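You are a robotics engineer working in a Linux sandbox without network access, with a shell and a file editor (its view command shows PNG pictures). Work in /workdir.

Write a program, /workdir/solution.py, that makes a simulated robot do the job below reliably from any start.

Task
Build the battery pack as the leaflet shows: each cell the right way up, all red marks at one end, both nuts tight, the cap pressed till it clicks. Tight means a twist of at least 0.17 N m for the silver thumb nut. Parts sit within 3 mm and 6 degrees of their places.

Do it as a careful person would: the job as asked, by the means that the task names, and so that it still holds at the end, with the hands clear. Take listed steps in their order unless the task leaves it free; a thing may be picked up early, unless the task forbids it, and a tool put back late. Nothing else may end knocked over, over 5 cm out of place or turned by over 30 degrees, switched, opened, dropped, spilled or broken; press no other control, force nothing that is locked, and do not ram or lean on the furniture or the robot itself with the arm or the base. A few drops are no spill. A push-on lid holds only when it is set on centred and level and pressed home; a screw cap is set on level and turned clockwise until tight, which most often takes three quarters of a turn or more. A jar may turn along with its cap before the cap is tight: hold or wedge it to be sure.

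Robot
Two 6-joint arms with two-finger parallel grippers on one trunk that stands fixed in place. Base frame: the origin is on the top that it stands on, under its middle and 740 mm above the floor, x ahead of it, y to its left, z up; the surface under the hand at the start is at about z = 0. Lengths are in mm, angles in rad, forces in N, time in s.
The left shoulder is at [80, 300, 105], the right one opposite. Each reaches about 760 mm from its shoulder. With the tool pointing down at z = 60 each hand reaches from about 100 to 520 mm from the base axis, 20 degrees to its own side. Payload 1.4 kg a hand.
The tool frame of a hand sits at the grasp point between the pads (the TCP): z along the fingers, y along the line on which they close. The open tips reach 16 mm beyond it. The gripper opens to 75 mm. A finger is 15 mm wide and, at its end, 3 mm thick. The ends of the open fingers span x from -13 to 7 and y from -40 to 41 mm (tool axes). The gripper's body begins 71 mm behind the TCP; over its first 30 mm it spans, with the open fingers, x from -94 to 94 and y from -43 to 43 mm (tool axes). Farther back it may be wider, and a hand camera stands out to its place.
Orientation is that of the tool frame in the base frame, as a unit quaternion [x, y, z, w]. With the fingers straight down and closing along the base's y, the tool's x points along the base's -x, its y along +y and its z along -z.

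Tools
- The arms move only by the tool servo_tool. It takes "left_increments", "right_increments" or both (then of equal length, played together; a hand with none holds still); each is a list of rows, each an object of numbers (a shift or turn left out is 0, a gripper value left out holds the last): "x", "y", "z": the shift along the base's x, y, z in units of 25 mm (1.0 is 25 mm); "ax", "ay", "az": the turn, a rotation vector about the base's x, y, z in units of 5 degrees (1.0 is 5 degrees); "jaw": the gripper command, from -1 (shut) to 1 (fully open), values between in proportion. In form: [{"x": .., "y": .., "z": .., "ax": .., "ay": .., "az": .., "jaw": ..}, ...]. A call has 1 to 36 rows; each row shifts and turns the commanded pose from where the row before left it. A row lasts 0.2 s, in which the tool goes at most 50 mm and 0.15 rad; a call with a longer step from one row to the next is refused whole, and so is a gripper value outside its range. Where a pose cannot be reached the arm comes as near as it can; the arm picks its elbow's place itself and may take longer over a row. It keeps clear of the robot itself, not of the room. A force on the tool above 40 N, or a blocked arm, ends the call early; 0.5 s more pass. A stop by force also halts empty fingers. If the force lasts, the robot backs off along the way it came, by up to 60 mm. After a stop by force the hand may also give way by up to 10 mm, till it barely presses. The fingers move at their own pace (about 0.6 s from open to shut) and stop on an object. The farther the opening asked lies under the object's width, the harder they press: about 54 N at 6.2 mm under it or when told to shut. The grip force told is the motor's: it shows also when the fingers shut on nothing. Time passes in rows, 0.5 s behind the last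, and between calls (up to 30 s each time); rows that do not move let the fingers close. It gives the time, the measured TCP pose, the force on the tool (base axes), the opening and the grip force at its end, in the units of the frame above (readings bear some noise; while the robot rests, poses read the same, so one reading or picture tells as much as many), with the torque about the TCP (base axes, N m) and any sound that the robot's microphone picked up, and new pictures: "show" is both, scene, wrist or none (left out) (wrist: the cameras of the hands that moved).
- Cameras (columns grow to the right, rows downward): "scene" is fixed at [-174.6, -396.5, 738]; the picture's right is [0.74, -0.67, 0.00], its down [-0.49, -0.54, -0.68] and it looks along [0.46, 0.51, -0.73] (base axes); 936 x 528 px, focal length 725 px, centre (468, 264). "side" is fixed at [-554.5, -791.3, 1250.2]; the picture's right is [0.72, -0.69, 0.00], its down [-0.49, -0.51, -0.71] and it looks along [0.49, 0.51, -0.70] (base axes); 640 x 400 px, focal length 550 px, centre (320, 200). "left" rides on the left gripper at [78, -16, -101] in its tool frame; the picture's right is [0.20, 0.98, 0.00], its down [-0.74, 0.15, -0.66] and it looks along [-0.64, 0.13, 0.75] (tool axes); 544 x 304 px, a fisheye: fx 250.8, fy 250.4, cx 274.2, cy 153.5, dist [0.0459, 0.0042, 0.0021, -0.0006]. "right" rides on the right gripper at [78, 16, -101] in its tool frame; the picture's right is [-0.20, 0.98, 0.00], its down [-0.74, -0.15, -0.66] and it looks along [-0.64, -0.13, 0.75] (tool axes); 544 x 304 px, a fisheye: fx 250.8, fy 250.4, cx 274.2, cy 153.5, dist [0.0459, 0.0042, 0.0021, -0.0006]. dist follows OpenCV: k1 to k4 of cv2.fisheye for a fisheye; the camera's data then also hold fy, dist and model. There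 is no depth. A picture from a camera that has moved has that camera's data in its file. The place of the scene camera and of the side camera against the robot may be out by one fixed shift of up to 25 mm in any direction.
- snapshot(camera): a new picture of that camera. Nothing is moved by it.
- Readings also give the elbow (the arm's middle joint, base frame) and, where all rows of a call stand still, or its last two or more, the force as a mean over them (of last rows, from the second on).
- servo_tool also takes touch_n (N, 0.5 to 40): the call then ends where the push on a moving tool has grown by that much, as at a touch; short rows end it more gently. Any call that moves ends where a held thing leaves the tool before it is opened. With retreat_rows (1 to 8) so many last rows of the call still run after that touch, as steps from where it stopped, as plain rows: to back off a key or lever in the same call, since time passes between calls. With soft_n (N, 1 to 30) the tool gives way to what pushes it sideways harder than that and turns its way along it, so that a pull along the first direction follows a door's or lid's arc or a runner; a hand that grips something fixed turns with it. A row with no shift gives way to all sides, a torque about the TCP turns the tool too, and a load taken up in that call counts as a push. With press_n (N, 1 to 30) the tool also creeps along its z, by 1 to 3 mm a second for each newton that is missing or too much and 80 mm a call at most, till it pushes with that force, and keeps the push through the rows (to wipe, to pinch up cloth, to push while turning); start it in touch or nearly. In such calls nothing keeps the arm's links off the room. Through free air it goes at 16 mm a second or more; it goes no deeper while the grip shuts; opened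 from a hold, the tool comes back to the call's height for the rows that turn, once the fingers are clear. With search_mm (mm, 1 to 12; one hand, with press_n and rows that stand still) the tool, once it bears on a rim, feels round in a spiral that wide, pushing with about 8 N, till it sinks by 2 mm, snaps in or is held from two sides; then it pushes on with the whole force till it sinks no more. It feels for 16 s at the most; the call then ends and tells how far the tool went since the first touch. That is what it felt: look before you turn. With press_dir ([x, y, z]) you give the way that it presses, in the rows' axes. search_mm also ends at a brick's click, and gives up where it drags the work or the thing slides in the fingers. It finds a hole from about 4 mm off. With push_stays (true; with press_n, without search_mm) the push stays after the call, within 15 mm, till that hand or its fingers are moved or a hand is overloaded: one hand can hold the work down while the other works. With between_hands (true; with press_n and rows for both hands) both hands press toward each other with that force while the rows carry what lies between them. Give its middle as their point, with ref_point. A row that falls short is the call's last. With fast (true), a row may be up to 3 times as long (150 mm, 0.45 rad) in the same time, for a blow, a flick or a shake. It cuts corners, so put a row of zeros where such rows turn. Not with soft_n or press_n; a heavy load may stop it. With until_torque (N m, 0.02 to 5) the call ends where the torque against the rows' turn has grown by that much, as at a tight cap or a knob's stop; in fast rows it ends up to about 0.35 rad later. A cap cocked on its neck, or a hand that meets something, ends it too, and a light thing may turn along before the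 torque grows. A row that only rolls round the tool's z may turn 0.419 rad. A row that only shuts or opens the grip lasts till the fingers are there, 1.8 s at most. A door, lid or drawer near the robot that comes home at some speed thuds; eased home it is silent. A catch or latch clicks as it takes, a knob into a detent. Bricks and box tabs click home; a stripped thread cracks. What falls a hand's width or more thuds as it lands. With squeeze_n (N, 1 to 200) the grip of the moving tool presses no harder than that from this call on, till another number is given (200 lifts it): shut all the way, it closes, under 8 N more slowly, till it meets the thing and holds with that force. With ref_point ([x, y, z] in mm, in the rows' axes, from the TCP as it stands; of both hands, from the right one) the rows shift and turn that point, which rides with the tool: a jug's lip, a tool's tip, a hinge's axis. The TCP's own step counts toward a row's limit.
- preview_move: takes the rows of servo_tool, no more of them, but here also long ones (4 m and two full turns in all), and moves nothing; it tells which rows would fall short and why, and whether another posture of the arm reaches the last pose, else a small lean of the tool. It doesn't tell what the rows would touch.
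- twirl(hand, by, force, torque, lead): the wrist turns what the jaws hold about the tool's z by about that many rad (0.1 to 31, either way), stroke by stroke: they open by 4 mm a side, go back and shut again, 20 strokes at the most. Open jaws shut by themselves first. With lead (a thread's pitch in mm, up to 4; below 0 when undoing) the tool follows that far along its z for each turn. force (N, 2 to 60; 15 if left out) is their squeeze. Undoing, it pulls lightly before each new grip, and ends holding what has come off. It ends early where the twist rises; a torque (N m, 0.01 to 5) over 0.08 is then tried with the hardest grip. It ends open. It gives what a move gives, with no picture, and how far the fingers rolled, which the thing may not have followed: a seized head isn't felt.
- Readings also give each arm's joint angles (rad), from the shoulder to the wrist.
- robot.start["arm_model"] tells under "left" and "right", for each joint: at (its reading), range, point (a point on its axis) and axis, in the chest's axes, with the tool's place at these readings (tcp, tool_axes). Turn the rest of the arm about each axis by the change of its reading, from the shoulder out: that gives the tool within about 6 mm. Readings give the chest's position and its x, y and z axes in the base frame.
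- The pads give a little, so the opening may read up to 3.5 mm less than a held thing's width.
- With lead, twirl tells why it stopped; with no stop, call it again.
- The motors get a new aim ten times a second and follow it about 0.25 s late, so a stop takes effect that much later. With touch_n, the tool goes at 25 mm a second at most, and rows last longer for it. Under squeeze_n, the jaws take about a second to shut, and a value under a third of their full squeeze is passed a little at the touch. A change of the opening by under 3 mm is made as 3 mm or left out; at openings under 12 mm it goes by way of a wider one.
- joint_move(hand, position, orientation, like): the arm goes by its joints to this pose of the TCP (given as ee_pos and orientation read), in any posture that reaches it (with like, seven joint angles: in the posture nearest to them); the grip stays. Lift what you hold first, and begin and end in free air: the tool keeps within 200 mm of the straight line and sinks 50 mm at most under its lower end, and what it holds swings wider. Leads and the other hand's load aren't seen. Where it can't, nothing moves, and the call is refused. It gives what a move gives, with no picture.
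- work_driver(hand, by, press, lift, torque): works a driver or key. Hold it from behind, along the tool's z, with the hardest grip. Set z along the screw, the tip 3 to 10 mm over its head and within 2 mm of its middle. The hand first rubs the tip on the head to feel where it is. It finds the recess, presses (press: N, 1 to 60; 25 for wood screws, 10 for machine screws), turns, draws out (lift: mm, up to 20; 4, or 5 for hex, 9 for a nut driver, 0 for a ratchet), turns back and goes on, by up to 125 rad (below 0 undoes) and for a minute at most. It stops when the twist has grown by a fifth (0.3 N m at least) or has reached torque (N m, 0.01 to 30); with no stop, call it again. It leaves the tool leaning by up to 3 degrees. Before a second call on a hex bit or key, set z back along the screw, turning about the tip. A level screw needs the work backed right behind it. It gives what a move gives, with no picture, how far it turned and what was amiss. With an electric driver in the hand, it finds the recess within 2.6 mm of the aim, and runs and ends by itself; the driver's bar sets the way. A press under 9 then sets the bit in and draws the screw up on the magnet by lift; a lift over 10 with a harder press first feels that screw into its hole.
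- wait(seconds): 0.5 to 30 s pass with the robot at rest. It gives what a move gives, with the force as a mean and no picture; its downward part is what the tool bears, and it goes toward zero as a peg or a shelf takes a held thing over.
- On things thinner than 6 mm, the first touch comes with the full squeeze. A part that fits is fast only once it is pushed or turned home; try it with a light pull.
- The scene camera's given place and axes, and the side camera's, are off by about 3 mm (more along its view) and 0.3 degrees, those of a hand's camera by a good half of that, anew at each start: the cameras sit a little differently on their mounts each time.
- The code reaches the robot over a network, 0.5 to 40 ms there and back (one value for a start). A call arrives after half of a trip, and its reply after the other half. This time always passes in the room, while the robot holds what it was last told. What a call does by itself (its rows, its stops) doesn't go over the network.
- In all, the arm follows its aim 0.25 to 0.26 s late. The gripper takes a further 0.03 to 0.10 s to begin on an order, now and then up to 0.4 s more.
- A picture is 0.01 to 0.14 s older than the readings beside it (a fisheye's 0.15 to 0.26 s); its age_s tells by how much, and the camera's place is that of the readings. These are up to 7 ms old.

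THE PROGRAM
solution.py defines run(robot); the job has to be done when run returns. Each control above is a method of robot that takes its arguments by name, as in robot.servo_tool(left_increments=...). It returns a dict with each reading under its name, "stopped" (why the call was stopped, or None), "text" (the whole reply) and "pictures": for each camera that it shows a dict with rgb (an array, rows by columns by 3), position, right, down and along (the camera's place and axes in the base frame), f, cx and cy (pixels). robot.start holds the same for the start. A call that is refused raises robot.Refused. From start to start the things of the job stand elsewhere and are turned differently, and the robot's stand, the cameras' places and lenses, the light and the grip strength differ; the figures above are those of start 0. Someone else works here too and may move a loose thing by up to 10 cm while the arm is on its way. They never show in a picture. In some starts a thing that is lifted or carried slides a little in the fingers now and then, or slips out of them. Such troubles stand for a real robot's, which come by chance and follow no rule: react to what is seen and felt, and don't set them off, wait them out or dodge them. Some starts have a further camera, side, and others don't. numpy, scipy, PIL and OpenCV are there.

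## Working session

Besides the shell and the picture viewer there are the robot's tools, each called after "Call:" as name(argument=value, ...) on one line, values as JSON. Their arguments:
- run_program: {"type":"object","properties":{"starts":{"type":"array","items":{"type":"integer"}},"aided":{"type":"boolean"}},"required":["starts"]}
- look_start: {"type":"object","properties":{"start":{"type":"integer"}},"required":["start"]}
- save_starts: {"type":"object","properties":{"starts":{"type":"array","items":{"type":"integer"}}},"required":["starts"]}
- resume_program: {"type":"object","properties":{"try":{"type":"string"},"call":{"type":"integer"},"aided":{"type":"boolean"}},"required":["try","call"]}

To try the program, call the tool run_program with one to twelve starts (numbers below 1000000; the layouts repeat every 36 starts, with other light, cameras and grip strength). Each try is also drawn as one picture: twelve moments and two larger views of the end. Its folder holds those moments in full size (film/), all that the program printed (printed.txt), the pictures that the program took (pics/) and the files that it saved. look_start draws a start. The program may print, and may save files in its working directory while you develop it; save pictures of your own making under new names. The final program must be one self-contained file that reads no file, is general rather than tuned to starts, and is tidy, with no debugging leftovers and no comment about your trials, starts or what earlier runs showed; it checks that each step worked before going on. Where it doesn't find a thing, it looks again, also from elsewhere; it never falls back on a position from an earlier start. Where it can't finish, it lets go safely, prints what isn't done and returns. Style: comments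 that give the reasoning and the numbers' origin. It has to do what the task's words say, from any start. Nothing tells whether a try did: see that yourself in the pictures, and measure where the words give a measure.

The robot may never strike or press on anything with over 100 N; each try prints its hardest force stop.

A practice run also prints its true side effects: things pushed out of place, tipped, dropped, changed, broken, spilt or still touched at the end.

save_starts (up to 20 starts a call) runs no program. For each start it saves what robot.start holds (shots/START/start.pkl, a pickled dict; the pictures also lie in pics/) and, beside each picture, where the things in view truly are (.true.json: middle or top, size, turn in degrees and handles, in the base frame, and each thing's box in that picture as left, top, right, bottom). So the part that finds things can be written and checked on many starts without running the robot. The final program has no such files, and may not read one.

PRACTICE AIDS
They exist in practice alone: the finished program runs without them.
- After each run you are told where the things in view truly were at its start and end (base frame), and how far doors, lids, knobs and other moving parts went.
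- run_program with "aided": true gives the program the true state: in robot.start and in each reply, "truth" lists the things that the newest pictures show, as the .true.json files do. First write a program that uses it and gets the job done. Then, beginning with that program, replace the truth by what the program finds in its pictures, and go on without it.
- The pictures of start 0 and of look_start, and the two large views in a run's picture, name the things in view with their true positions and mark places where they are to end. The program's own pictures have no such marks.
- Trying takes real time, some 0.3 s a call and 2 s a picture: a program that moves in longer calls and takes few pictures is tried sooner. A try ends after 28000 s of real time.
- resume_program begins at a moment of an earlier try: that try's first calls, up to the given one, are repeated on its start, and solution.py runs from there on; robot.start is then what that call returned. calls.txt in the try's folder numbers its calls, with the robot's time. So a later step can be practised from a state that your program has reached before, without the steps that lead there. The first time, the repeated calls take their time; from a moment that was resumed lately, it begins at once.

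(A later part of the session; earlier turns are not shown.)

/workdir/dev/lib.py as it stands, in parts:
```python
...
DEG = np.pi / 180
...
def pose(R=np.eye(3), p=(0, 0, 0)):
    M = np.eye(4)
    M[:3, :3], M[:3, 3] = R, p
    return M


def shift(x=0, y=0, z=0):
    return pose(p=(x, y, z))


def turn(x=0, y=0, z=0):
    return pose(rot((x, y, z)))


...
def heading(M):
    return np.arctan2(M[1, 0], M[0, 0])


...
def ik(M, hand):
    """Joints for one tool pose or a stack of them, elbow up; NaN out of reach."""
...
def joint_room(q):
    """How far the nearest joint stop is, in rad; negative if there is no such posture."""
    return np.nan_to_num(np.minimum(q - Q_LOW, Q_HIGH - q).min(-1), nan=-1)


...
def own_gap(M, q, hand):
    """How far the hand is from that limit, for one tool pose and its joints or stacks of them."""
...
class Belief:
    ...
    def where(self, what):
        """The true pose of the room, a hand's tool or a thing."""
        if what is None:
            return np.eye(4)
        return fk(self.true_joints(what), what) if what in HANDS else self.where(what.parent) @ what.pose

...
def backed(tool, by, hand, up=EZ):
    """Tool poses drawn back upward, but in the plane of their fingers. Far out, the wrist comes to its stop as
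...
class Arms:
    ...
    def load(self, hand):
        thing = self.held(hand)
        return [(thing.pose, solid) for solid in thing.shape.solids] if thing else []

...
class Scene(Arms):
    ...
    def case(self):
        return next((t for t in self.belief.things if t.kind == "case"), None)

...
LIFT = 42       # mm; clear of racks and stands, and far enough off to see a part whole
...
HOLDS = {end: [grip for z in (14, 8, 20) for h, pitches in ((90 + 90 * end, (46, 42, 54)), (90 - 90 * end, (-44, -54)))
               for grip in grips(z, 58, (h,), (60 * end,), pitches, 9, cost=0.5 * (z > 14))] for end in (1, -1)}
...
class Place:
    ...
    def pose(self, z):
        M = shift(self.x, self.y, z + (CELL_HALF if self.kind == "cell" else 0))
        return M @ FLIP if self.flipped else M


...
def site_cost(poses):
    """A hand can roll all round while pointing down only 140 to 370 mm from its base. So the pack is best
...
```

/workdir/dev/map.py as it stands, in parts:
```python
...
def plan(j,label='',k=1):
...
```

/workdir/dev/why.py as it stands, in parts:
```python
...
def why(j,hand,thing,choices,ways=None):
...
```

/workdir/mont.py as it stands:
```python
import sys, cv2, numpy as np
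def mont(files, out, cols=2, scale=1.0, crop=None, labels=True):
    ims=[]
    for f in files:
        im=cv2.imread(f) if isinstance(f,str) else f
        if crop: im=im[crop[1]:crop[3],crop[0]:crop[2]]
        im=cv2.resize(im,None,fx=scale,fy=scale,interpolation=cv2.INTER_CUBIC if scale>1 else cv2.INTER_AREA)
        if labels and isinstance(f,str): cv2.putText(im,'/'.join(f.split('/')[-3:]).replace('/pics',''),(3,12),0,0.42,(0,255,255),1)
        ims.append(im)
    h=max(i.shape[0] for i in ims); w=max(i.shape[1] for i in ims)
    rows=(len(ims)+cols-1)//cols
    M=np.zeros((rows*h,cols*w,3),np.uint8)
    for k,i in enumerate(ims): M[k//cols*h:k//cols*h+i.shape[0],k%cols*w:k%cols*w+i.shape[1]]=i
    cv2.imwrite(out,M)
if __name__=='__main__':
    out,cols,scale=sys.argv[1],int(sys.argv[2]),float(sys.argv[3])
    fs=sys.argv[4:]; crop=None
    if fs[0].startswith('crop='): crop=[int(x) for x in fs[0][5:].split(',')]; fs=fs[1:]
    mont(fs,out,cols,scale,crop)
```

Call:
run_program(starts=[144,145,146,147,149,151,152,157,159,170,174,178])

```text
start 144: the program ran to its end; ended at 1755 s after 1189 calls; force stops 0; side effects: none; picture: runs/051_start144/film.png
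truly, at the start (base frame, mm): cell case middle [363.0, -66.0, 51.0], turned 156.0 degrees; teal cell middle [263.0, 347.0, 33.0], turned 28.0 degrees; teal cell middle [308.0, 136.0, 39.0], turned -90.0 degrees; teal cell middle [200.0, 256.0, 15.0], turned -86.0 degrees; teal cell middle [203.0, 211.0, 15.0], turned -86.0 degrees; teal cell middle [308.0, 91.0, 39.0], turned -90.0 degrees; teal cell middle [308.0, 46.0, 39.0], turned -90.0 degrees; teal cell middle [206.0, 164.0, 15.0], turned -86.0 degrees; teal cell middle [209.0, 121.0, 15.0], turned -86.0 degrees; yellow side panel middle [401.0, 248.0, 31.0], turned -83.0 degrees; yellow side panel middle [440.0, 253.0, 31.0], turned -83.0 degrees; white cell frame middle [177.0, -175.0, 5.0], turned -97.0 degrees; red contact plate middle [484.0, -59.0, 6.0], turned -120.0 degrees; blue bridge plate middle [464.0, 29.0, 6.0], turned 177.0 degrees; black contact plate middle [385.0, 151.0, 6.0], turned 66.0 degrees; green balance board middle [156.0, 8.0, 10.0], turned 11.0 degrees
truly, at the end (base frame, mm): cell case middle [230.0, 13.0, 51.0], turned 89.0 degrees; teal cell middle [243.0, 25.0, 36.0], turned -61.0 degrees; teal cell middle [218.0, -23.0, 37.0], turned -121.0 degrees; teal cell middle [219.0, 49.0, 36.0], turned 80.0 degrees; teal cell middle [242.0, 1.0, 37.0], turned -69.0 degrees; teal cell middle [242.0, -23.0, 37.0], turned -76.0 degrees; teal cell middle [219.0, 25.0, 36.0], turned -150.0 degrees; teal cell middle [243.0, 49.0, 36.0], turned 19.0 degrees; teal cell middle [218.0, 1.0, 37.0], turned -127.0 degrees; yellow side panel middle [205.0, 14.0, 37.0], turned -91.0 degrees; yellow side panel middle [255.0, 13.0, 37.0], turned -91.0 degrees; white cell frame middle [230.0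, 13.0, 68.0], turned -91.0 degrees; red contact plate middle [230.0, -22.0, 75.0], turned -92.0 degrees; blue bridge plate middle [230.0, 13.0, 75.0], turned 88.0 degrees; black contact plate middle [230.0, 49.0, 75.0], turned 88.0 degrees; green balance board middle [230.0, 13.0, 84.0], turned 89.0 degrees
1233 s: the nut is not where it was
The pack is built.

start 145: the program ran to its end; ended at 1514 s after 834 calls; force stops 0; side effects: none; picture: runs/051_start145/film.png
truly, at the start (base frame, mm): cell case middle [349.0, 21.0, 51.0], turned -170.0 degrees; teal cell middle [226.0, 343.0, 33.0], turned -61.0 degrees; teal cell middle [335.0, 249.0, 39.0], turned -79.0 degrees; teal cell middle [244.0, 260.0, 15.0], turned -97.0 degrees; teal cell middle [239.0, 216.0, 15.0], turned -97.0 degrees; teal cell middle [344.0, 205.0, 39.0], turned -79.0 degrees; teal cell middle [353.0, 161.0, 39.0], turned -79.0 degrees; teal cell middle [232.0, 169.0, 15.0], turned -97.0 degrees; teal cell middle [227.0, 126.0, 15.0], turned -97.0 degrees; yellow side panel middle [434.0, 235.0, 31.0], turned -102.0 degrees; yellow side panel middle [473.0, 227.0, 31.0], turned -102.0 degrees; white cell frame middle [221.0, -210.0, 16.0], turned -47.0 degrees; red contact plate middle [346.0, -87.0, 6.0], turned 131.0 degrees; blue bridge plate middle [124.0, 6.0, 6.0], turned -178.0 degrees; black contact plate middle [480.0, -4.0, 6.0], turned 71.0 degrees; green balance board middle [350.0, -221.0, 18.0], turned -77.0 degrees
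truly, at the end (base frame, mm): cell case middle [283.0, -1.0, 51.0], turned 75.0 degrees; teal cell middle [299.0, 7.0, 36.0], turned -121.0 degrees; teal cell middle [286.0, -39.0, 37.0], turned -109.0 degrees; teal cell middle [281.0, 36.0, 36.0], turned 124.0 degrees; teal cell middle [305.0, 30.0, 36.0], turned -132.0 degrees; teal cell middle [262.0, -33.0, 37.0], turned -154.0 degrees; teal cell middle [275.0, 13.0, 36.0], turned -64.0 degrees; teal cell middle [292.0, -16.0, 37.0], turned 170.0 degrees; teal cell middle [269.0, -10.0, 36.0], turned -105.0 degrees; yellow side panel middle [259.0, 7.0, 37.0], turned 75.0 degrees; yellow side panel middle [308.0, -8.0, 37.0], turned 74.0 degrees; white cell frame middle [284.0, -1.0, 68.0], turned 75.0 degrees; red contact plate middle [274.0, -36.0, 75.0], turned -107.0 degrees; blue bridge plate middle [283.0, 0.0, 75.0], turned -106.0 degrees; black contact plate middle [294.0, 34.0, 75.0], turned 75.0 degrees; green balance board middle [283.0, -1.0, 84.0], turned 75.0 degrees
The pack is built.

start 146: the program ran to its end; ended at 1686 s after 980 calls; force stops 0; side effects: none; picture: runs/051_start146/film.png
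truly, at the start (base frame, mm): cell case middle [125.0, -100.0, 51.0], turned 79.0 degrees; teal cell middle [504.0, 289.0, 33.0], turned -27.0 degrees; teal cell middle [356.0, 189.0, 39.0], turned -92.0 degrees; teal cell middle [256.0, 232.0, 15.0], turned -90.0 degrees; teal cell middle [256.0, 187.0, 15.0], turned -90.0 degrees; teal cell middle [354.0, 144.0, 39.0], turned -92.0 degrees; teal cell middle [353.0, 100.0, 39.0], turned -92.0 degrees; teal cell middle [255.0, 140.0, 15.0], turned -90.0 degrees; teal cell middle [255.0, 97.0, 15.0], turned -90.0 degrees; yellow side panel middle [446.0, 113.0, 31.0], turned -76.0 degrees; yellow side panel middle [485.0, 122.0, 31.0], turned -76.0 degrees; white cell frame middle [449.0, -239.0, 18.0], turned 71.0 degrees; red contact plate middle [287.0, 45.0, 6.0], turned 102.0 degrees; blue bridge plate middle [427.0, 6.0, 6.0], turned -65.0 degrees; black contact plate middle [120.0, 26.0, 6.0], turned -122.0 degrees; green balance board middle [342.0, -238.0, 15.0], turned 89.0 degrees
truly, at the end (base frame, mm): cell case middle [249.0, -21.0, 51.0], turned 89.0 degrees; teal cell middle [237.0, -33.0, 37.0], turned 156.0 degrees; teal cell middle [238.0, 15.0, 36.0], turned 100.0 degrees; teal cell middle [261.0, -9.0, 36.0], turned 161.0 degrees; teal cell middle [260.0, -58.0, 37.0], turned -109.0 degrees; teal cell middle [262.0, 14.0, 36.0], turned 79.0 degrees; teal cell middle [261.0, -33.0, 36.0], turned -22.0 degrees; yellow side panel middle [224.0, -20.0, 37.0], turned -91.0 degrees; yellow side panel middle [275.0, -22.0, 37.0], turned -91.0 degrees; white cell frame middle [249.0, -21.0, 68.0], turned 89.0 degrees; red contact plate middle [247.0, -58.0, 75.0], turned -91.0 degrees; blue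 bridge plate middle [249.0, -21.0, 75.0], turned -91.0 degrees; black contact plate middle [249.0, 14.0, 75.0], turned -91.0 degrees; green balance board middle [249.0, -21.0, 84.0], turned 89.0 degrees; grey pack cover middle [249.0, -21.0, 93.0], turned 89.0 degrees; silver thumb nut middle [250.0, 39.0, 99.0], turned -64.0 degrees
The pack is built.

start 147: the program ran to its end; ended at 1510 s after 803 calls; force stops 0; side effects: none; picture: runs/051_start147/film.png
truly, at the start (base frame, mm): cell case middle [103.0, -116.0, 51.0], turned -60.0 degrees; teal cell middle [375.0, 217.0, 33.0], turned -50.0 degrees; teal cell middle [365.0, 107.0, 39.0], turned -90.0 degrees; teal cell middle [281.0, 193.0, 15.0], turned -109.0 degrees; teal cell middle [267.0, 150.0, 15.0], turned -109.0 degrees; teal cell middle [365.0, 62.0, 39.0], turned -90.0 degrees; teal cell middle [365.0, 17.0, 39.0], turned -90.0 degrees; teal cell middle [252.0, 106.0, 15.0], turned -109.0 degrees; teal cell middle [238.0, 65.0, 15.0], turned -109.0 degrees; yellow side panel middle [431.0, 67.0, 31.0], turned -71.0 degrees; yellow side panel middle [469.0, 80.0, 31.0], turned -71.0 degrees; white cell frame middle [207.0, -282.0, 17.0], turned -125.0 degrees; red contact plate middle [280.0, -168.0, 6.0], turned -79.0 degrees; blue bridge plate middle [295.0, -108.0, 6.0], turned 5.0 degrees; black contact plate middle [434.0, -47.0, 6.0], turned -78.0 degrees; green balance board middle [402.0, -110.0, 3.0], turned 6.0 degrees
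truly, at the end (base frame, mm): cell case middle [213.0, -45.0, 51.0], turned -93.0 degrees; teal cell middle [203.0, -8.0, 37.0], turned -142.0 degrees; teal cell middle [201.0, -56.0, 36.0], turned 178.0 degrees; teal cell middle [202.0, -32.0, 37.0], turned -27.0 degrees; teal cell middle [200.0, -79.0, 36.0], turned 141.0 degrees; teal cell middle [225.0, -57.0, 36.0], turned -16.0 degrees; teal cell middle [227.0, -10.0, 37.0], turned 14.0 degrees; teal cell middle [224.0, -81.0, 36.0], turned 107.0 degrees; teal cell middle [226.0, -33.0, 37.0], turned -179.0 degrees; yellow side panel middle [239.0, -46.0, 37.0], turned -93.0 degrees; yellow side panel middle [188.0, -44.0, 37.0], turned -93.0 degrees; white cell frame middle [213.0, -44.0, 68.0], turned -93.0 degrees; green balance board middle [214.0, -44.0, 84.0], turned -93.0 degrees; grey pack cover middle [214.0, -45.0, 93.0], turned -93.0 degrees; silver thumb nut middle [210.0, -105.0, 98.0], turned 40.0 degrees; silver thumb nut middle [217.0, 15.0, 100.0], turned -21.0 degrees
The pack is built.

start 149: the program ran to its end; ended at 1522 s after 898 calls; force stops 0; side effects: none; picture: runs/051_start149/film.png
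truly, at the start (base frame, mm): cell case middle [340.0, 15.0, 51.0], turned 4.0 degrees; teal cell middle [295.0, 278.0, 33.0], turned 152.0 degrees; teal cell middle [348.0, 181.0, 39.0], turned -83.0 degrees; teal cell middle [238.0, 229.0, 15.0], turned -94.0 degrees; teal cell middle [234.0, 184.0, 15.0], turned -94.0 degrees; teal cell middle [354.0, 136.0, 39.0], turned -83.0 degrees; teal cell middle [359.0, 91.0, 39.0], turned -83.0 degrees; teal cell middle [231.0, 137.0, 15.0], turned -94.0 degrees; teal cell middle [228.0, 95.0, 15.0], turned -94.0 degrees; yellow side panel middle [421.0, 200.0, 31.0], turned -78.0 degrees; yellow side panel middle [460.0, 209.0, 31.0], turned -78.0 degrees; white cell frame middle [378.0, -89.0, 5.0], turned 170.0 degrees; red contact plate middle [487.0, -91.0, 6.0], turned -22.0 degrees; blue bridge plate middle [478.0, 73.0, 6.0], turned 56.0 degrees; black contact plate middle [85.0, -16.0, 6.0], turned 154.0 degrees; green balance board middle [379.0, -266.0, 17.0], turned 153.0 degrees
truly, at the end (base frame, mm): cell case middle [237.0, -25.0, 51.0], turned -88.0 degrees; teal cell middle [223.0, 10.0, 37.0], turned 138.0 degrees; teal cell middle [226.0, -62.0, 36.0], turned 161.0 degrees; teal cell middle [248.0, 11.0, 37.0], turned -67.0 degrees; teal cell middle [248.0, -13.0, 37.0], turned -37.0 degrees; teal cell middle [224.0, -13.0, 36.0], turned -35.0 degrees; yellow side panel middle [262.0, -24.0, 37.0], turned -88.0 degrees; yellow side panel middle [212.0, -27.0, 37.0], turned -88.0 degrees; white cell frame middle [237.0, -25.0, 68.0], turned -88.0 degrees; red contact plate middle [235.0, 11.0, 75.0], turned 92.0 degrees; black contact plate middle [238.0, -61.0, 75.0], turned -88.0 degrees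; green balance board middle [237.0, -25.0, 84.0], turned -88.0 degrees; grey pack cover middle [237.0, -25.0, 93.0], turned -88.0 degrees; silver thumb nut middle [239.0, -85.0, 99.0], turned 155.0 degrees; silver thumb nut middle [235.0, 35.0, 99.0], turned 118.0 degrees; orange socket cap middle [237.0, -14.0, 100.0], turned -88.0 degrees
The pack is built.

start 151: the program ran to its end; ended at 1940 s after 1093 calls; force stops 0; side effects: none; picture: runs/051_start151/film.png
truly, at the start (base frame, mm): cell case middle [259.0, 17.0, 51.0], turned -85.0 degrees; teal cell middle [455.0, 335.0, 33.0], turned 29.0 degrees; teal cell middle [329.0, 242.0, 39.0], turned -88.0 degrees; teal cell middle [218.0, 335.0, 15.0], turned -82.0 degrees; teal cell middle [225.0, 290.0, 15.0], turned -82.0 degrees; teal cell middle [330.0, 197.0, 39.0], turned -88.0 degrees; teal cell middle [332.0, 152.0, 39.0], turned -88.0 degrees; teal cell middle [231.0, 243.0, 15.0], turned -82.0 degrees; teal cell middle [237.0, 201.0, 15.0], turned -82.0 degrees; yellow side panel middle [394.0, 171.0, 31.0], turned -105.0 degrees; yellow side panel middle [432.0, 161.0, 31.0], turned -105.0 degrees; white cell frame middle [111.0, -99.0, 5.0], turned 77.0 degrees; red contact plate middle [118.0, 99.0, 6.0], turned 0.0 degrees; blue bridge plate middle [387.0, 33.0, 6.0], turned -98.0 degrees; black contact plate middle [48.0, 146.0, 6.0], turned 102.0 degrees; green balance board middle [389.0, -200.0, 17.0], turned -173.0 degrees
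truly, at the end (base frame, mm): cell case middle [259.0, 15.0, 51.0], turned -87.0 degrees; teal cell middle [272.0, 4.0, 36.0], turned 124.0 degrees; teal cell middle [273.0, -20.0, 36.0], turned 53.0 degrees; teal cell middle [271.0, 28.0, 37.0], turned 58.0 degrees; teal cell middle [269.0, 52.0, 37.0], turned -145.0 degrees; teal cell middle [248.0, 3.0, 36.0], turned -86.0 degrees; teal cell middle [249.0, -21.0, 36.0], turned 175.0 degrees; teal cell middle [246.0, 27.0, 36.0], turned -5.0 degrees; yellow side panel middle [284.0, 17.0, 37.0], turned -87.0 degrees; yellow side panel middle [233.0, 14.0, 37.0], turned -87.0 degrees; white cell frame middle [259.0, 15.0, 68.0], turned 93.0 degrees; red contact plate middle [257.0, 52.0, 75.0], turned -87.0 degrees; black contact plate middle [261.0, -21.0, 75.0], turned 93.0 degrees; green balance board middle [259.0, 15.0, 84.0], turned -87.0 degrees; grey pack cover middle [259.0, 15.0, 93.0], turned -87.0 degrees; silver thumb nut middle [256.0, 75.0, 99.0], turned -4.0 degrees
264 s: the cell slipped from the fingers
635 s: the frame is not where it was
The pack is built.

start 152: the program ran to its end; ended at 1265 s after 1521 calls; force stops 0; side effects: none; picture: runs/051_start152/film.png
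truly, at the start (base frame, mm): cell case middle [416.0, 300.0, 51.0], turned 161.0 degrees; teal cell middle [208.0, 654.0, 33.0], turned 37.0 degrees; teal cell middle [364.0, 526.0, 39.0], turned -82.0 degrees; teal cell middle [236.0, 546.0, 15.0], turned -86.0 degrees; teal cell middle [239.0, 502.0, 15.0], turned -86.0 degrees; teal cell middle [370.0, 481.0, 39.0], turned -82.0 degrees; teal cell middle [375.0, 437.0, 39.0], turned -82.0 degrees; teal cell middle [243.0, 454.0, 15.0], turned -86.0 degrees; teal cell middle [246.0, 412.0, 15.0], turned -86.0 degrees; yellow side panel middle [438.0, 500.0, 31.0], turned -87.0 degrees; yellow side panel middle [478.0, 502.0, 31.0], turned -87.0 degrees; white cell frame middle [102.0, 39.0, 8.0], turned 96.0 degrees; red contact plate middle [164.0, 252.0, 6.0], turned 139.0 degrees; blue bridge plate middle [133.0, 371.0, 6.0], turned 78.0 degrees; black contact plate middle [477.0, 624.0, 6.0], turned -112.0 degrees; green balance board middle [269.0, 292.0, 16.0], turned 107.0 degrees
truly, at the end (base frame, mm): cell case middle [170.0, -60.0, 51.0], turned 90.0 degrees; teal cell middle [158.0, -96.0, 37.0], turned -24.0 degrees; teal cell middle [158.0, -48.0, 37.0], turned 172.0 degrees; teal cell middle [158.0, -72.0, 37.0], turned -36.0 degrees; teal cell middle [157.0, -24.0, 37.0], turned -65.0 degrees; teal cell middle [182.0, -48.0, 37.0], turned -128.0 degrees; teal cell middle [182.0, -96.0, 37.0], turned 37.0 degrees; teal cell middle [181.0, -23.0, 37.0], turned -7.0 degrees; teal cell middle [182.0, -71.0, 37.0], turned -7.0 degrees; yellow side panel middle [145.0, -61.0, 37.0], turned 90.0 degrees; yellow side panel middle [195.0, -59.0, 37.0], turned 90.0 degrees; white cell frame middle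 [170.0, -60.0, 68.0], turned 90.0 degrees; red contact plate middle [170.0, -96.0, 75.0], turned -89.0 degrees; blue bridge plate middle [170.0, -60.0, 75.0], turned -90.0 degrees; black contact plate middle [170.0, -24.0, 75.0], turned 90.0 degrees; green balance board middle [170.0, -59.0, 84.0], turned 90.0 degrees
1265 s: the pack cannot be held where it stands
1265 s: the pack cannot be held where it stands
1265 s: the pack cannot be held where it stands
1265 s: the pack cannot be held where it stands
1265 s: the pack cannot be held where it stands
1265 s: the pack cannot be held where it stands
Stopped, as the pack cannot be held where it stands. Not done:
  tighten the second nut
  tighten the first nut
  put in the cap at x -12, y 0 of the case

start 157: the program ran to its end; ended at 1713 s after 1015 calls; force stops 1, the hardest at 40 N; side effects: none; picture: runs/051_start157/film.png
truly, at the start (base frame, mm): cell case middle [346.0, 85.0, 51.0], turned -75.0 degrees; teal cell middle [318.0, 371.0, 33.0], turned 165.0 degrees; teal cell middle [372.0, 345.0, 39.0], turned -87.0 degrees; teal cell middle [229.0, 374.0, 15.0], turned -83.0 degrees; teal cell middle [234.0, 329.0, 15.0], turned -83.0 degrees; teal cell middle [374.0, 300.0, 39.0], turned -87.0 degrees; teal cell middle [377.0, 255.0, 39.0], turned -87.0 degrees; teal cell middle [240.0, 282.0, 15.0], turned -83.0 degrees; teal cell middle [246.0, 240.0, 15.0], turned -83.0 degrees; yellow side panel middle [453.0, 239.0, 31.0], turned -86.0 degrees; yellow side panel middle [493.0, 242.0, 31.0], turned -86.0 degrees; white cell frame middle [136.0, 123.0, 11.0], turned -93.0 degrees; red contact plate middle [182.0, -80.0, 6.0], turned 148.0 degrees; blue bridge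 plate middle [448.0, 26.0, 6.0], turned 173.0 degrees; black contact plate middle [172.0, 94.0, 6.0], turned 178.0 degrees; green balance board middle [367.0, -144.0, 18.0], turned -92.0 degrees
truly, at the end (base frame, mm): cell case middle [250.0, 33.0, 51.0], turned -90.0 degrees; teal cell middle [238.0, 69.0, 36.0], turned 79.0 degrees; teal cell middle [262.0, 21.0, 36.0], turned -131.0 degrees; teal cell middle [262.0, -3.0, 36.0], turned 140.0 degrees; teal cell middle [238.0, 46.0, 36.0], turned 157.0 degrees; teal cell middle [238.0, 21.0, 36.0], turned -162.0 degrees; teal cell middle [261.0, 69.0, 37.0], turned 168.0 degrees; teal cell middle [238.0, -3.0, 36.0], turned -158.0 degrees; teal cell middle [262.0, 46.0, 37.0], turned 109.0 degrees; yellow side panel middle [274.0, 33.0, 37.0], turned -90.0 degrees; yellow side panel middle [224.0, 34.0, 37.0], turned -90.0 degrees; white cell frame middle [250.0, 33.0, 68.0], turned -90.0 degrees; blue bridge plate middle [251.0, 34.0, 75.0], turned 90.0 degrees; black contact plate middle [250.0, -3.0, 75.0], turned -90.0 degrees; green balance board middle [250.0, 34.0, 84.0], turned -90.0 degrees; grey pack cover middle [250.0, 34.0, 93.0], turned -90.0 degrees
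85 s: the nut is not where it was
717 s: no hand can get at the frame
The pack is built.

start 159: the program ran to its end; ended at 1566 s after 1082 calls; force stops 0; side effects: none; picture: runs/051_start159/film.png
truly, at the start (base frame, mm): cell case middle [359.0, 12.0, 51.0], turned 8.0 degrees; teal cell middle [401.0, 319.0, 33.0], turned -30.0 degrees; teal cell middle [290.0, 189.0, 39.0], turned -103.0 degrees; teal cell middle [178.0, 210.0, 15.0], turned -93.0 degrees; teal cell middle [176.0, 165.0, 15.0], turned -93.0 degrees; teal cell middle [280.0, 145.0, 39.0], turned -103.0 degrees; teal cell middle [270.0, 102.0, 39.0], turned -103.0 degrees; teal cell middle [173.0, 118.0, 15.0], turned -93.0 degrees; teal cell middle [170.0, 75.0, 15.0], turned -93.0 degrees; yellow side panel middle [400.0, 149.0, 31.0], turned -99.0 degrees; yellow side panel middle [439.0, 143.0, 31.0], turned -99.0 degrees; white cell frame middle [137.0, -76.0, 15.0], turned 93.0 degrees; red contact plate middle [281.0, -123.0, 6.0], turned 110.0 degrees; blue bridge plate middle [416.0, 253.0, 6.0], turned -153.0 degrees; black contact plate middle [93.0, 0.0, 6.0], turned 32.0 degrees; green balance board middle [280.0, -311.0, 18.0], turned 87.0 degrees
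truly, at the end (base frame, mm): cell case middle [301.0, -9.0, 51.0], turned -77.0 degrees; teal cell middle [321.0, -41.0, 36.0], turned -34.0 degrees; teal cell middle [281.0, 23.0, 37.0], turned -72.0 degrees; teal cell middle [298.0, -47.0, 36.0], turned -8.0 degrees; teal cell middle [315.0, -18.0, 36.0], turned -71.0 degrees; teal cell middle [304.0, 29.0, 37.0], turned -117.0 degrees; teal cell middle [293.0, -24.0, 36.0], turned -178.0 degrees; teal cell middle [287.0, -1.0, 36.0], turned 81.0 degrees; teal cell middle [310.0, 5.0, 37.0], turned -101.0 degrees; yellow side panel middle [325.0, -3.0, 37.0], turned -77.0 degrees; yellow side panel middle [275.0, -15.0, 37.0], turned -77.0 degrees; white cell frame middle [301.0, -9.0, 68.0], turned 103.0 degrees; red contact plate middle [293.0, 25.0, 75.0], turned -77.0 degrees; blue bridge plate middle [302.0, -8.0, 75.0], turned 104.0 degrees; black contact plate middle [310.0, -44.0, 75.0], turned -76.0 degrees; green balance board middle [301.0, -10.0, 84.0], turned -77.0 degrees
The pack is built.

start 170: the program ran to its end; ended at 1630 s after 1097 calls; force stops 0; side effects: none; picture: runs/051_start170/film.png
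truly, at the start (base frame, mm): cell case middle [300.0, -49.0, 51.0], turned 91.0 degrees; teal cell middle [389.0, 347.0, 33.0], turned 1.0 degrees; teal cell middle [301.0, 164.0, 39.0], turned -104.0 degrees; teal cell middle [149.0, 225.0, 15.0], turned -98.0 degrees; teal cell middle [143.0, 180.0, 15.0], turned -98.0 degrees; teal cell middle [290.0, 120.0, 39.0], turned -104.0 degrees; teal cell middle [279.0, 76.0, 39.0], turned -104.0 degrees; teal cell middle [137.0, 133.0, 15.0], turned -98.0 degrees; teal cell middle [131.0, 91.0, 15.0], turned -98.0 degrees; yellow side panel middle [443.0, 229.0, 31.0], turned -116.0 degrees; yellow side panel middle [479.0, 211.0, 31.0], turned -116.0 degrees; white cell frame middle [205.0, -206.0, 8.0], turned 73.0 degrees; red contact plate middle [392.0, -78.0, 6.0], turned 62.0 degrees; blue bridge plate middle [469.0, 95.0, 6.0], turned 15.0 degrees; black contact plate middle [146.0, -120.0, 6.0], turned -40.0 degrees; green balance board middle [379.0, -211.0, 18.0], turned -90.0 degrees
truly, at the end (base frame, mm): cell case middle [235.0, -37.0, 51.0], turned 104.0 degrees; teal cell middle [231.0, -75.0, 37.0], turned -46.0 degrees; teal cell middle [243.0, -22.0, 36.0], turned 180.0 degrees; teal cell middle [214.0, -5.0, 36.0], turned 155.0 degrees; teal cell middle [249.0, -46.0, 36.0], turned -158.0 degrees; teal cell middle [220.0, -28.0, 36.0], turned -105.0 degrees; teal cell middle [255.0, -69.0, 37.0], turned -30.0 degrees; teal cell middle [226.0, -52.0, 37.0], turned 24.0 degrees; teal cell middle [238.0, 1.0, 36.0], turned -64.0 degrees; yellow side panel middle [211.0, -43.0, 37.0], turned 104.0 degrees; yellow side panel middle [258.0, -30.0, 37.0], turned -76.0 degrees; white cell frame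 middle [235.0, -37.0, 68.0], turned 104.0 degrees; red contact plate middle [244.0, -72.0, 75.0], turned 104.0 degrees; blue bridge plate middle [235.0, -37.0, 75.0], turned -76.0 degrees; black contact plate middle [226.0, -2.0, 75.0], turned -76.0 degrees; green balance board middle [234.0, -37.0, 84.0], turned 104.0 degrees
318 s: the cell slipped from the fingers
The pack is built.

start 174: the program ran to its end; ended at 1653 s after 1024 calls; force stops 0; side effects: none; picture: runs/051_start174/film.png
truly, at the start (base frame, mm): cell case middle [380.0, -20.0, 51.0], turned -169.0 degrees; teal cell middle [359.0, 293.0, 33.0], turned 99.0 degrees; teal cell middle [370.0, 185.0, 39.0], turned -91.0 degrees; teal cell middle [183.0, 239.0, 15.0], turned -60.0 degrees; teal cell middle [205.0, 200.0, 15.0], turned -60.0 degrees; teal cell middle [369.0, 140.0, 39.0], turned -91.0 degrees; teal cell middle [369.0, 95.0, 39.0], turned -91.0 degrees; teal cell middle [229.0, 159.0, 15.0], turned -60.0 degrees; teal cell middle [250.0, 122.0, 15.0], turned -60.0 degrees; yellow side panel middle [457.0, 202.0, 31.0], turned -94.0 degrees; yellow side panel middle [497.0, 199.0, 31.0], turned -94.0 degrees; white cell frame middle [202.0, -24.0, 16.0], turned 38.0 degrees; red contact plate middle [452.0, 85.0, 6.0], turned 134.0 degrees; blue bridge plate middle [207.0, -94.0, 6.0], turned -141.0 degrees; black contact plate middle [467.0, 326.0, 6.0], turned 82.0 degrees; green balance board middle [255.0, -203.0, 14.0], turned 21.0 degrees
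truly, at the end (base frame, mm): cell case middle [292.0, -10.0, 51.0], turned 106.0 degrees; teal cell middle [314.0, -41.0, 37.0], turned -81.0 degrees; teal cell middle [301.0, 5.0, 36.0], turned -166.0 degrees; teal cell middle [271.0, 22.0, 36.0], turned 156.0 degrees; teal cell middle [307.0, -18.0, 36.0], turned 83.0 degrees; teal cell middle [277.0, -2.0, 36.0], turned -120.0 degrees; teal cell middle [290.0, -48.0, 37.0], turned -136.0 degrees; teal cell middle [294.0, 28.0, 36.0], turned -83.0 degrees; teal cell middle [284.0, -25.0, 37.0], turned 81.0 degrees; yellow side panel middle [268.0, -17.0, 37.0], turned -74.0 degrees; yellow side panel middle [317.0, -3.0, 37.0], turned -74.0 degrees; white cell frame middle [292.0, -10.0, 68.0], turned -74.0 degrees; red contact plate middle [301.0, -45.0, 75.0], turned 106.0 degrees; blue bridge plate middle [292.0, -11.0, 75.0], turned -75.0 degrees; black contact plate middle [282.0, 24.0, 75.0], turned -74.0 degrees; green balance board middle [292.0, -10.0, 84.0], turned 106.0 degrees
The pack is built.

start 178: the program ran to its end; ended at 1527 s after 874 calls; force stops 0; side effects: none; picture: runs/051_start178/film.png
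truly, at the start (base frame, mm): cell case middle [352.0, -38.0, 51.0], turned -97.0 degrees; teal cell middle [304.0, 357.0, 33.0], turned -20.0 degrees; teal cell middle [329.0, 111.0, 33.0], turned -159.0 degrees; teal cell middle [255.0, 277.0, 15.0], turned -93.0 degrees; teal cell middle [253.0, 232.0, 15.0], turned -93.0 degrees; teal cell middle [368.0, 151.0, 39.0], turned -92.0 degrees; teal cell middle [366.0, 106.0, 39.0], turned -92.0 degrees; teal cell middle [250.0, 184.0, 15.0], turned -93.0 degrees; teal cell middle [248.0, 142.0, 15.0], turned -93.0 degrees; yellow side panel middle [437.0, 212.0, 31.0], turned -103.0 degrees; yellow side panel middle [476.0, 203.0, 31.0], turned -103.0 degrees; white cell frame middle [119.0, -130.0, 14.0], turned 3.0 degrees; red contact plate middle [437.0, -15.0, 6.0], turned 159.0 degrees; blue bridge plate middle [113.0, -1.0, 6.0], turned -176.0 degrees; black contact plate middle [122.0, 70.0, 6.0], turned 113.0 degrees; green balance board middle [268.0, -205.0, 18.0], turned -73.0 degrees
truly, at the end (base frame, mm): cell case middle [256.0, -32.0, 51.0], turned -74.0 degrees; teal cell middle [235.0, 0.0, 37.0], turned 158.0 degrees; teal cell middle [247.0, -47.0, 36.0], turned 125.0 degrees; teal cell middle [277.0, -63.0, 36.0], turned -54.0 degrees; teal cell middle [264.0, -17.0, 37.0], turned -110.0 degrees; teal cell middle [270.0, -40.0, 36.0], turned 162.0 degrees; teal cell middle [258.0, 6.0, 37.0], turned -64.0 degrees; teal cell middle [254.0, -70.0, 36.0], turned 175.0 degrees; teal cell middle [241.0, -23.0, 37.0], turned -51.0 degrees; yellow side panel middle [231.0, -38.0, 37.0], turned 106.0 degrees; yellow side panel middle [280.0, -25.0, 37.0], turned 106.0 degrees; white cell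 frame middle [256.0, -32.0, 68.0], turned 106.0 degrees; red contact plate middle [246.0, 3.0, 75.0], turned -75.0 degrees; black contact plate middle [266.0, -66.0, 75.0], turned 106.0 degrees; green balance board middle [256.0, -32.0, 84.0], turned -74.0 degrees; grey pack cover middle [256.0, -32.0, 93.0], turned -74.0 degrees
The pack is built.
```

```bash
cd /workdir; tail -5 runs/051_start152/calls.txt; awk '{print $2,$3}' runs/051_start152/calls.txt | tail -600 | sort | uniq -c | sort -rn | head -5; grep -n -i "force\|stop" runs/051_start157/calls.txt | head; cat dev/resurvey.py; cat dev/off.py; cat dev/why.py
```

```text
1517 1257.3 s servo_tool
1518 1258.2 s servo_tool
1519 1259.3 s servo_tool
1520 1260.1 s servo_tool
1521 1264.6 s servo_tool
      3 776.4 s
      3 776.1 s
      3 743.5 s
      3 577.0 s
      2 943.4 s
"""offline survey replay: views(run, job, k-th survey)"""
import sys;sys.path[:0]=['/workdir/dev','/workdir']
from off import *
import re
def survey_views(run,j,k):
    tr=[l for l in open(f'/workdir/runs/{run}/trace.txt') if l[:1].isdigit()]
    shown=[l for l in tr if "'show'" in l];nums=sorted({int(f.split('/')[-1].split('_')[0]) for f in glob.glob(f'/workdir/runs/{run}/pics/*.png')})
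    nums=nums[len(nums)-len(shown):];idx=[n for n,l in zip(nums,shown) if 'look_round' in l][10*k:10*k+10];views=[]
    for n in idx:
        P={h:json.load(open(f'/workdir/runs/{run}/pics/{n:03d}_{h}.json')) for h in HANDS};q={}
        for h,p in P.items():
            u,_,vt=np.linalg.svd(np.array([p[x] for x in('right','down','along')]).T);q[h]=ik(pose(u@vt,p['position'])@inv(j.belief.mounts[h]),h)
        for h,p in P.items():
            v=View.__new__(View);v.hand=h;v.rgb=cv2.imread(f'/workdir/runs/{run}/pics/{n:03d}_{h}.png')[...,::-1].copy();v.focal=np.array([p['f'],p['fy']]);v.centre=np.array([p['cx'],p['cy']]);v.dist=np.array(p['dist']);v.size=np.array(v.rgb.shape[1::-1]);v.joints=q;v.widths=dict.fromkeys(HANDS,0);v.camera=v.robot=v.white=v.unhidden=None;j.belief.aim(v);views.append(v)
    calibrate(views,copy.deepcopy(j.belief));return views
def replay(run,keep,k,missing=()):
    j=load(f'{run}/keep/*_s{keep}.pkl');views=survey_views(run,j,k);j.look_round=lambda:views
    for m in missing: j.missing[m]=1
    lib.note=print;t=time.time();j.survey();print('cpu',round(time.time()-t));return j,views
if __name__=='__main__':
    j,views=replay(sys.argv[1],int(sys.argv[2]),int(sys.argv[3]),sys.argv[4:])
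    ims=[]
    for t in j.loose():
        if t.kind in sys.argv[4:]:
            f=Fit(best_views(views,t.pose,4),t.shape,t.pose,spread(1,1,1,1,1,1));ims+=[showfit(f,i,4,(70,60),t.kind) for i in range(len(f.traces))]
    if ims: mont(ims,'/workdir/v/a.png',4,1)
import sys;sys.path[:0]=['/workdir/dev','/workdir']
from draw import *;from mont import mont
import lib
lib.note=lambda *a:None;lib.keep=lambda *a:None
class _U(pickle.Unpickler):
    def persistent_load(s,i): return None
    def find_class(s,m,n): return getattr(lib,n) if hasattr(lib,n) and not m.startswith(('numpy','builtins','cv2')) else super().find_class(m,n)
def load(f,cls=None):
    cls=cls or getattr(lib,'Job',None) or lib.Handler
    f=sorted(glob.glob('/workdir/runs/'+f))[-1];job=cls.__new__(cls);job.__dict__.update(_U(open(f,'rb')).load());upgrade(job);return job
_s=open('/workdir/dev/harness.py').read();exec(_s[_s.index('def upgrade'):])
lib.Arms.balks=lambda s,h,P,w:own_gap(P,ik(P,h),h).min()<3
import sys;sys.path[:0]=['/workdir/dev','/workdir']
from off import *
def why(j,hand,thing,choices,ways=None):
    b=j.belief;P=Planner(j,hand,thing);M=b.where(thing);out=[]
    for g in choices:
        picks=np.array([backed(M@g.tool,by,hand) for by in(0,15,LIFT)]);q=ik(picks,hand)
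        r=f"p{round(np.arccos(np.clip(-g.tool[2,2],-1,1))/DEG)} {g.tool[:3,3].round()} x{g.tool[0,0]:.1f} jr{joint_room(q).min():.2f} own{own_gap(picks,q,hand).min():.0f}"
        if joint_room(q).min()>0.05:
            r+=f" fits{P.fits(g)} clr{min(P.room.clearance(x,g.open) for x in q):.0f}"
            bodies=arm_solids(q[0],hand,g.open)[2:];d=np.min([s.distance(carry(inv(B),P.room.hard)) for B,s in bodies],0);r+=f" at{P.room.hard[d.argmin()].round()}"
            if ways is not None: r+=f" put{P.put_down(g,ways)[0]:.1f}"
            out.append(r)
    print(hand,len(out),'of',len(choices),*out[:12],sep='\n  ')
if __name__=='__main__':
    j=load('042_start16/keep/*_s21.pkl');print(j.turners(PLACES[-2]));why(j,j.turners(PLACES[-2])[1],j.case,HOLDS[-1])
    j=load('042_start17/keep/*_s19.pkl');print(j.turners(PLACES[-3]));why(j,j.turners(PLACES[-3])[1],j.case,HOLDS[1])
    j=load('042_start20/keep/*_s3.pkl');why(j,'left',j.loose('panel')[0],GRIPS['panel'],j.ways(PLACES[1]))
    j=load('042_start23/keep/*_s3.pkl');why(j,'left',j.loose('panel')[0],GRIPS['panel'],j.ways(PLACES[1]))
```

View /workdir/runs/051_start152/film.png

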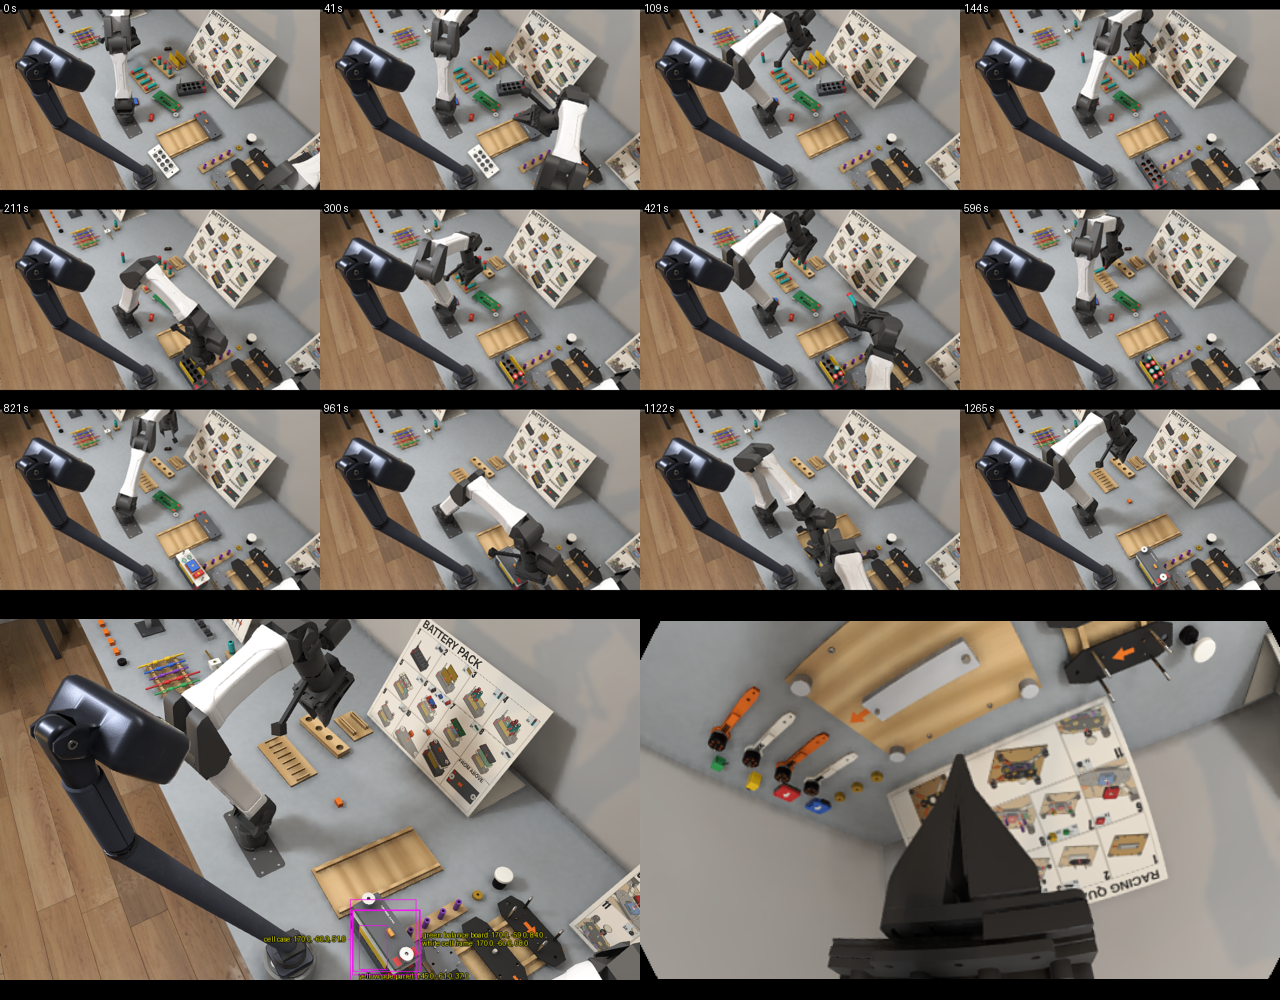

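```bash
cd /workdir && for d in runs/*_start8 runs/*_start80 runs/*_start44 runs/*_start116; do [ -d $d ] && echo $d $(ls $d/keep 2>/dev/null | tail -1) $(tail -1 $d/printed.txt | cut -c1-150); done; cat dev/map.py; head -20 runs/051_start157/calls.txt; awk '{print $4}' runs/051_start152/calls.txt | sort | uniq -c;  awk '{print $4}' runs/051_start157/calls.txt | sort | uniq -c
```

```text
runs/007_start8
runs/047_start80 0899_s24.pkl built 1629.8 cpu 146 MB 224
"""map.py RUN.. : top-down plan of what the survey found"""
import sys;sys.path[:0]=['/workdir/dev','/workdir']
from off import *
from mont import mont
def plan(j,label='',k=1):
    b=j.belief;g=j.ground
    im=np.full(g.shape+(3,),90,np.uint8);im[j.bare>0]=(200,200,200);im[g==WOOD_TOP]=(200,160,90);im[(g>0)&(g!=WOOD_TOP)]=(120,90,120)
    col={'case':(20,20,20),'cell':(0,150,150),'panel':(230,230,0),'frame':(255,255,255),'board':(0,150,0),'cover':(70,70,70),'red plate':(255,0,0),'blue plate':(0,0,255),'black plate':(0,0,0),'nut':(150,220,255),'cap':(255,130,0)}
    for t in sorted(b.things,key=lambda t:b.where(t)[2,3]):
        fill(im,carry(b.where(t),t.shape.corners),col[t.kind])
    for c in [(0,0)]+[arm_base(h)[:2] for h in HANDS]:
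        p=(np.array(c)-MAP_XY[0,0])/CELL;cv2.circle(im,(int(p[1]),int(p[0])),25,(255,0,255),1)
    im=np.ascontiguousarray(im[:310,110:660][::-1,::-1,::-1]);cv2.putText(im,label,(3,14),0,.5,(255,255,0),1)
    return im
if __name__=='__main__':
    mont([plan(load(a if 'pkl' in a else a+'/keep/*_s1.pkl'),a) for a in sys.argv[1:]],'/workdir/v/a.png',3,1)
1 1.6 s servo_tool
2 6.7 s servo_tool
3 7.4 s servo_tool
4 9.1 s servo_tool
5 9.9 s servo_tool
6 12.1 s servo_tool
7 12.8 s servo_tool
8 16.7 s servo_tool
9 17.4 s servo_tool
10 19.2 s servo_tool
11 19.9 s servo_tool
12 27.6 s servo_tool
13 29.0 s servo_tool
14 29.7 s servo_tool
15 31.9 s servo_tool
16 32.6 s servo_tool
17 34.4 s servo_tool
18 35.1 s servo_tool
19 37.3 s servo_tool
20 38.0 s servo_tool
    807 preview_move
    714 servo_tool
    118 preview_move
    897 servo_tool
```

```bash
cd /workdir && ls runs/047_start80/keep; cat > /tmp/t.py <<'EOF'
import sys;sys.path[:0]=['/workdir/dev','/workdir']
from why import *
from map import plan
j=load('047_start80/keep/*_s21.pkl');b=j.belief
M=b.where(j.case);print(M[:3,3],heading(M)/DEG,site_cost(M))
ims=[plan(load('047_start80/keep/*_s1.pkl'),'s1'),plan(j,'s21')]
j.case.pose=shift(170,-60)@turn(z=90*DEG);print(site_cost(j.case.pose))
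ims.append(plan(j,'152'))
mont(ims,'/workdir/v/a.png',3,1)
why(j,'right',j.case,HOLDS[-1]);why(j,'left',j.case,HOLDS[1])
for g in HOLDS[-1]:
    P=np.array([backed(j.case.pose@g.tool,by,'right') for by in (0,15,LIFT)]);q=ik(P,'right');print(joint_room(q).round(2),own_gap(P,q,'right').round(),q[0].round(2))
EOF
./py /tmp/t.py
```

```text
0023_s1.pkl
0090_s2.pkl
0115_s3.pkl
0137_s4.pkl
0164_s5.pkl
0189_s6.pkl
0232_s7.pkl
0274_s8.pkl
0297_s9.pkl
0322_s10.pkl
0364_s11.pkl
0402_s12.pkl
0429_s13.pkl
0463_s14.pkl
0530_s15.pkl
0562_s16.pkl
0586_s17.pkl
0608_s18.pkl
0635_s19.pkl
0700_s20.pkl
0753_s21.pkl
0834_s22.pkl
0863_s23.pkl
0899_s24.pkl
[165.26 -60.82   0.03] 90.03918659561947 6.660813574534675
6.0
right
  15
  of
  15
  p46 [-73.   0.  29.] x-0.7 jr0.28 own28 fitsTrue clr2 at[ 208. -132.   18.]
  p42 [-72.   0.  30.] x-0.7 jr0.32 own28 fitsFalse clr2 at[ 208. -132.   18.]
  p54 [-74.   0.  28.] x-0.6 jr0.20 own31 fitsTrue clr-8 at[ 116. -277.  141.]
  p44 [-70.   0.  31.] x0.7 jr0.13 own26 fitsTrue clr-23 at[ 115. -304.  141.]
  p54 [-72.   0.  30.] x0.6 jr0.07 own28 fitsTrue clr-34 at[ 112. -293.  141.]
  p46 [-73.   0.  23.] x-0.7 jr0.26 own29 fitsFalse clr-1 at[ 208. -132.   18.]
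  p42 [-72.   0.  24.] x-0.7 jr0.30 own28 fitsFalse clr-1 at[ 208. -132.   18.]
  p54 [-74.   0.  22.] x-0.6 jr0.18 own33 fitsTrue clr-12 at[ 110. -275.  141.]
  p44 [-70.   0.  25.] x0.7 jr0.11 own27 fitsTrue clr-26 at[ 109. -280.  141.]
  p54 [-72.   0.  24.] x0.6 jr0.06 own28 fitsTrue clr-35 at[ 110. -299.  141.]
  p46 [-73.   0.  35.] x-0.7 jr0.30 own27 fitsTrue clr6 at[ 208. -132.   18.]
  p42 [-72.   0.  36.] x-0.7 jr0.34 own28 fitsTrue clr6 at[ 208. -132.   18.]
left
  9
  of
  15
  p46 [73. -0. 29.] x0.7 jr0.47 own97 fitsFalse clr6 at[124.   0.  18.]
  p42 [72. -0. 30.] x0.7 jr0.54 own99 fitsFalse clr6 at[124.   0.  18.]
  p54 [74. -0. 28.] x0.6 jr0.34 own97 fitsTrue clr-6 at[124.   4.  13.]
  p46 [73. -0. 23.] x0.7 jr0.46 own97 fitsFalse clr5 at[124.   0.  18.]
  p42 [72. -0. 24.] x0.7 jr0.53 own99 fitsFalse clr5 at[124.   0.  18.]
  p54 [74. -0. 22.] x0.6 jr0.32 own98 fitsTrue clr-12 at[124.   4.  13.]
  p46 [73. -0. 35.] x0.7 jr0.49 own96 fitsTrue clr6 at[124.   0.  18.]
  p42 [72. -0. 36.] x0.7 jr0.56 own99 fitsFalse clr6 at[124.   0.  18.]
  p54 [74. -0. 34.] x0.6 jr0.35 own96 fitsTrue clr-0 at[124.   4.  13.]
[0.28 0.33 0.44] [37. 35. 28.] [ 0.62 -0.67  1.2   0.5   0.63 -0.77]
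[0.32 0.38 0.48] [37. 32. 28.] [ 0.68 -0.64  1.16  0.53  0.55 -0.74]
[0.2  0.25 0.35] [37. 37. 31.] [ 0.48 -0.73  1.28  0.45  0.8  -0.84]
[0.13 0.18 0.21] [31. 31. 26.] [ 0.2  -0.52  1.35  0.54  0.75  1.85]
[0.07 0.11 0.19] [28. 28. 28.] [ 0.07 -0.32  1.41  0.39  0.94  1.69]
[0.26 0.31 0.41] [37. 37. 29.] [ 0.62 -0.66  1.22  0.47  0.63 -0.77]
[0.3  0.36 0.46] [38. 34. 28.] [ 0.68 -0.63  1.18  0.5   0.55 -0.74]
[0.18 0.23 0.33] [37. 37. 33.] [ 0.48 -0.71  1.31  0.41  0.8  -0.84]
[0.11 0.16 0.21] [31. 31. 27.] [ 0.2  -0.49  1.37  0.5   0.75  1.85]
[0.06 0.09 0.17] [28. 28. 28.] [ 0.07 -0.28  1.42  0.33  0.94  1.69]
[0.3  0.36 0.46] [37. 33. 27.] [ 0.62 -0.69  1.18  0.53  0.63 -0.77]
[0.34 0.4  0.5 ] [35. 31. 28.] [ 0.68 -0.65  1.14  0.56  0.55 -0.74]
[0.22 0.28 0.38] [37. 37. 29.] [ 0.48 -0.74  1.26  0.48  0.8  -0.84]
[0.15 0.2  0.21] [31. 31. 25.] [ 0.2  -0.55  1.33  0.59  0.75  1.85]
[0.09 0.13 0.21] [28. 28. 27.] [ 0.07 -0.36  1.4   0.44  0.94  1.69]
```

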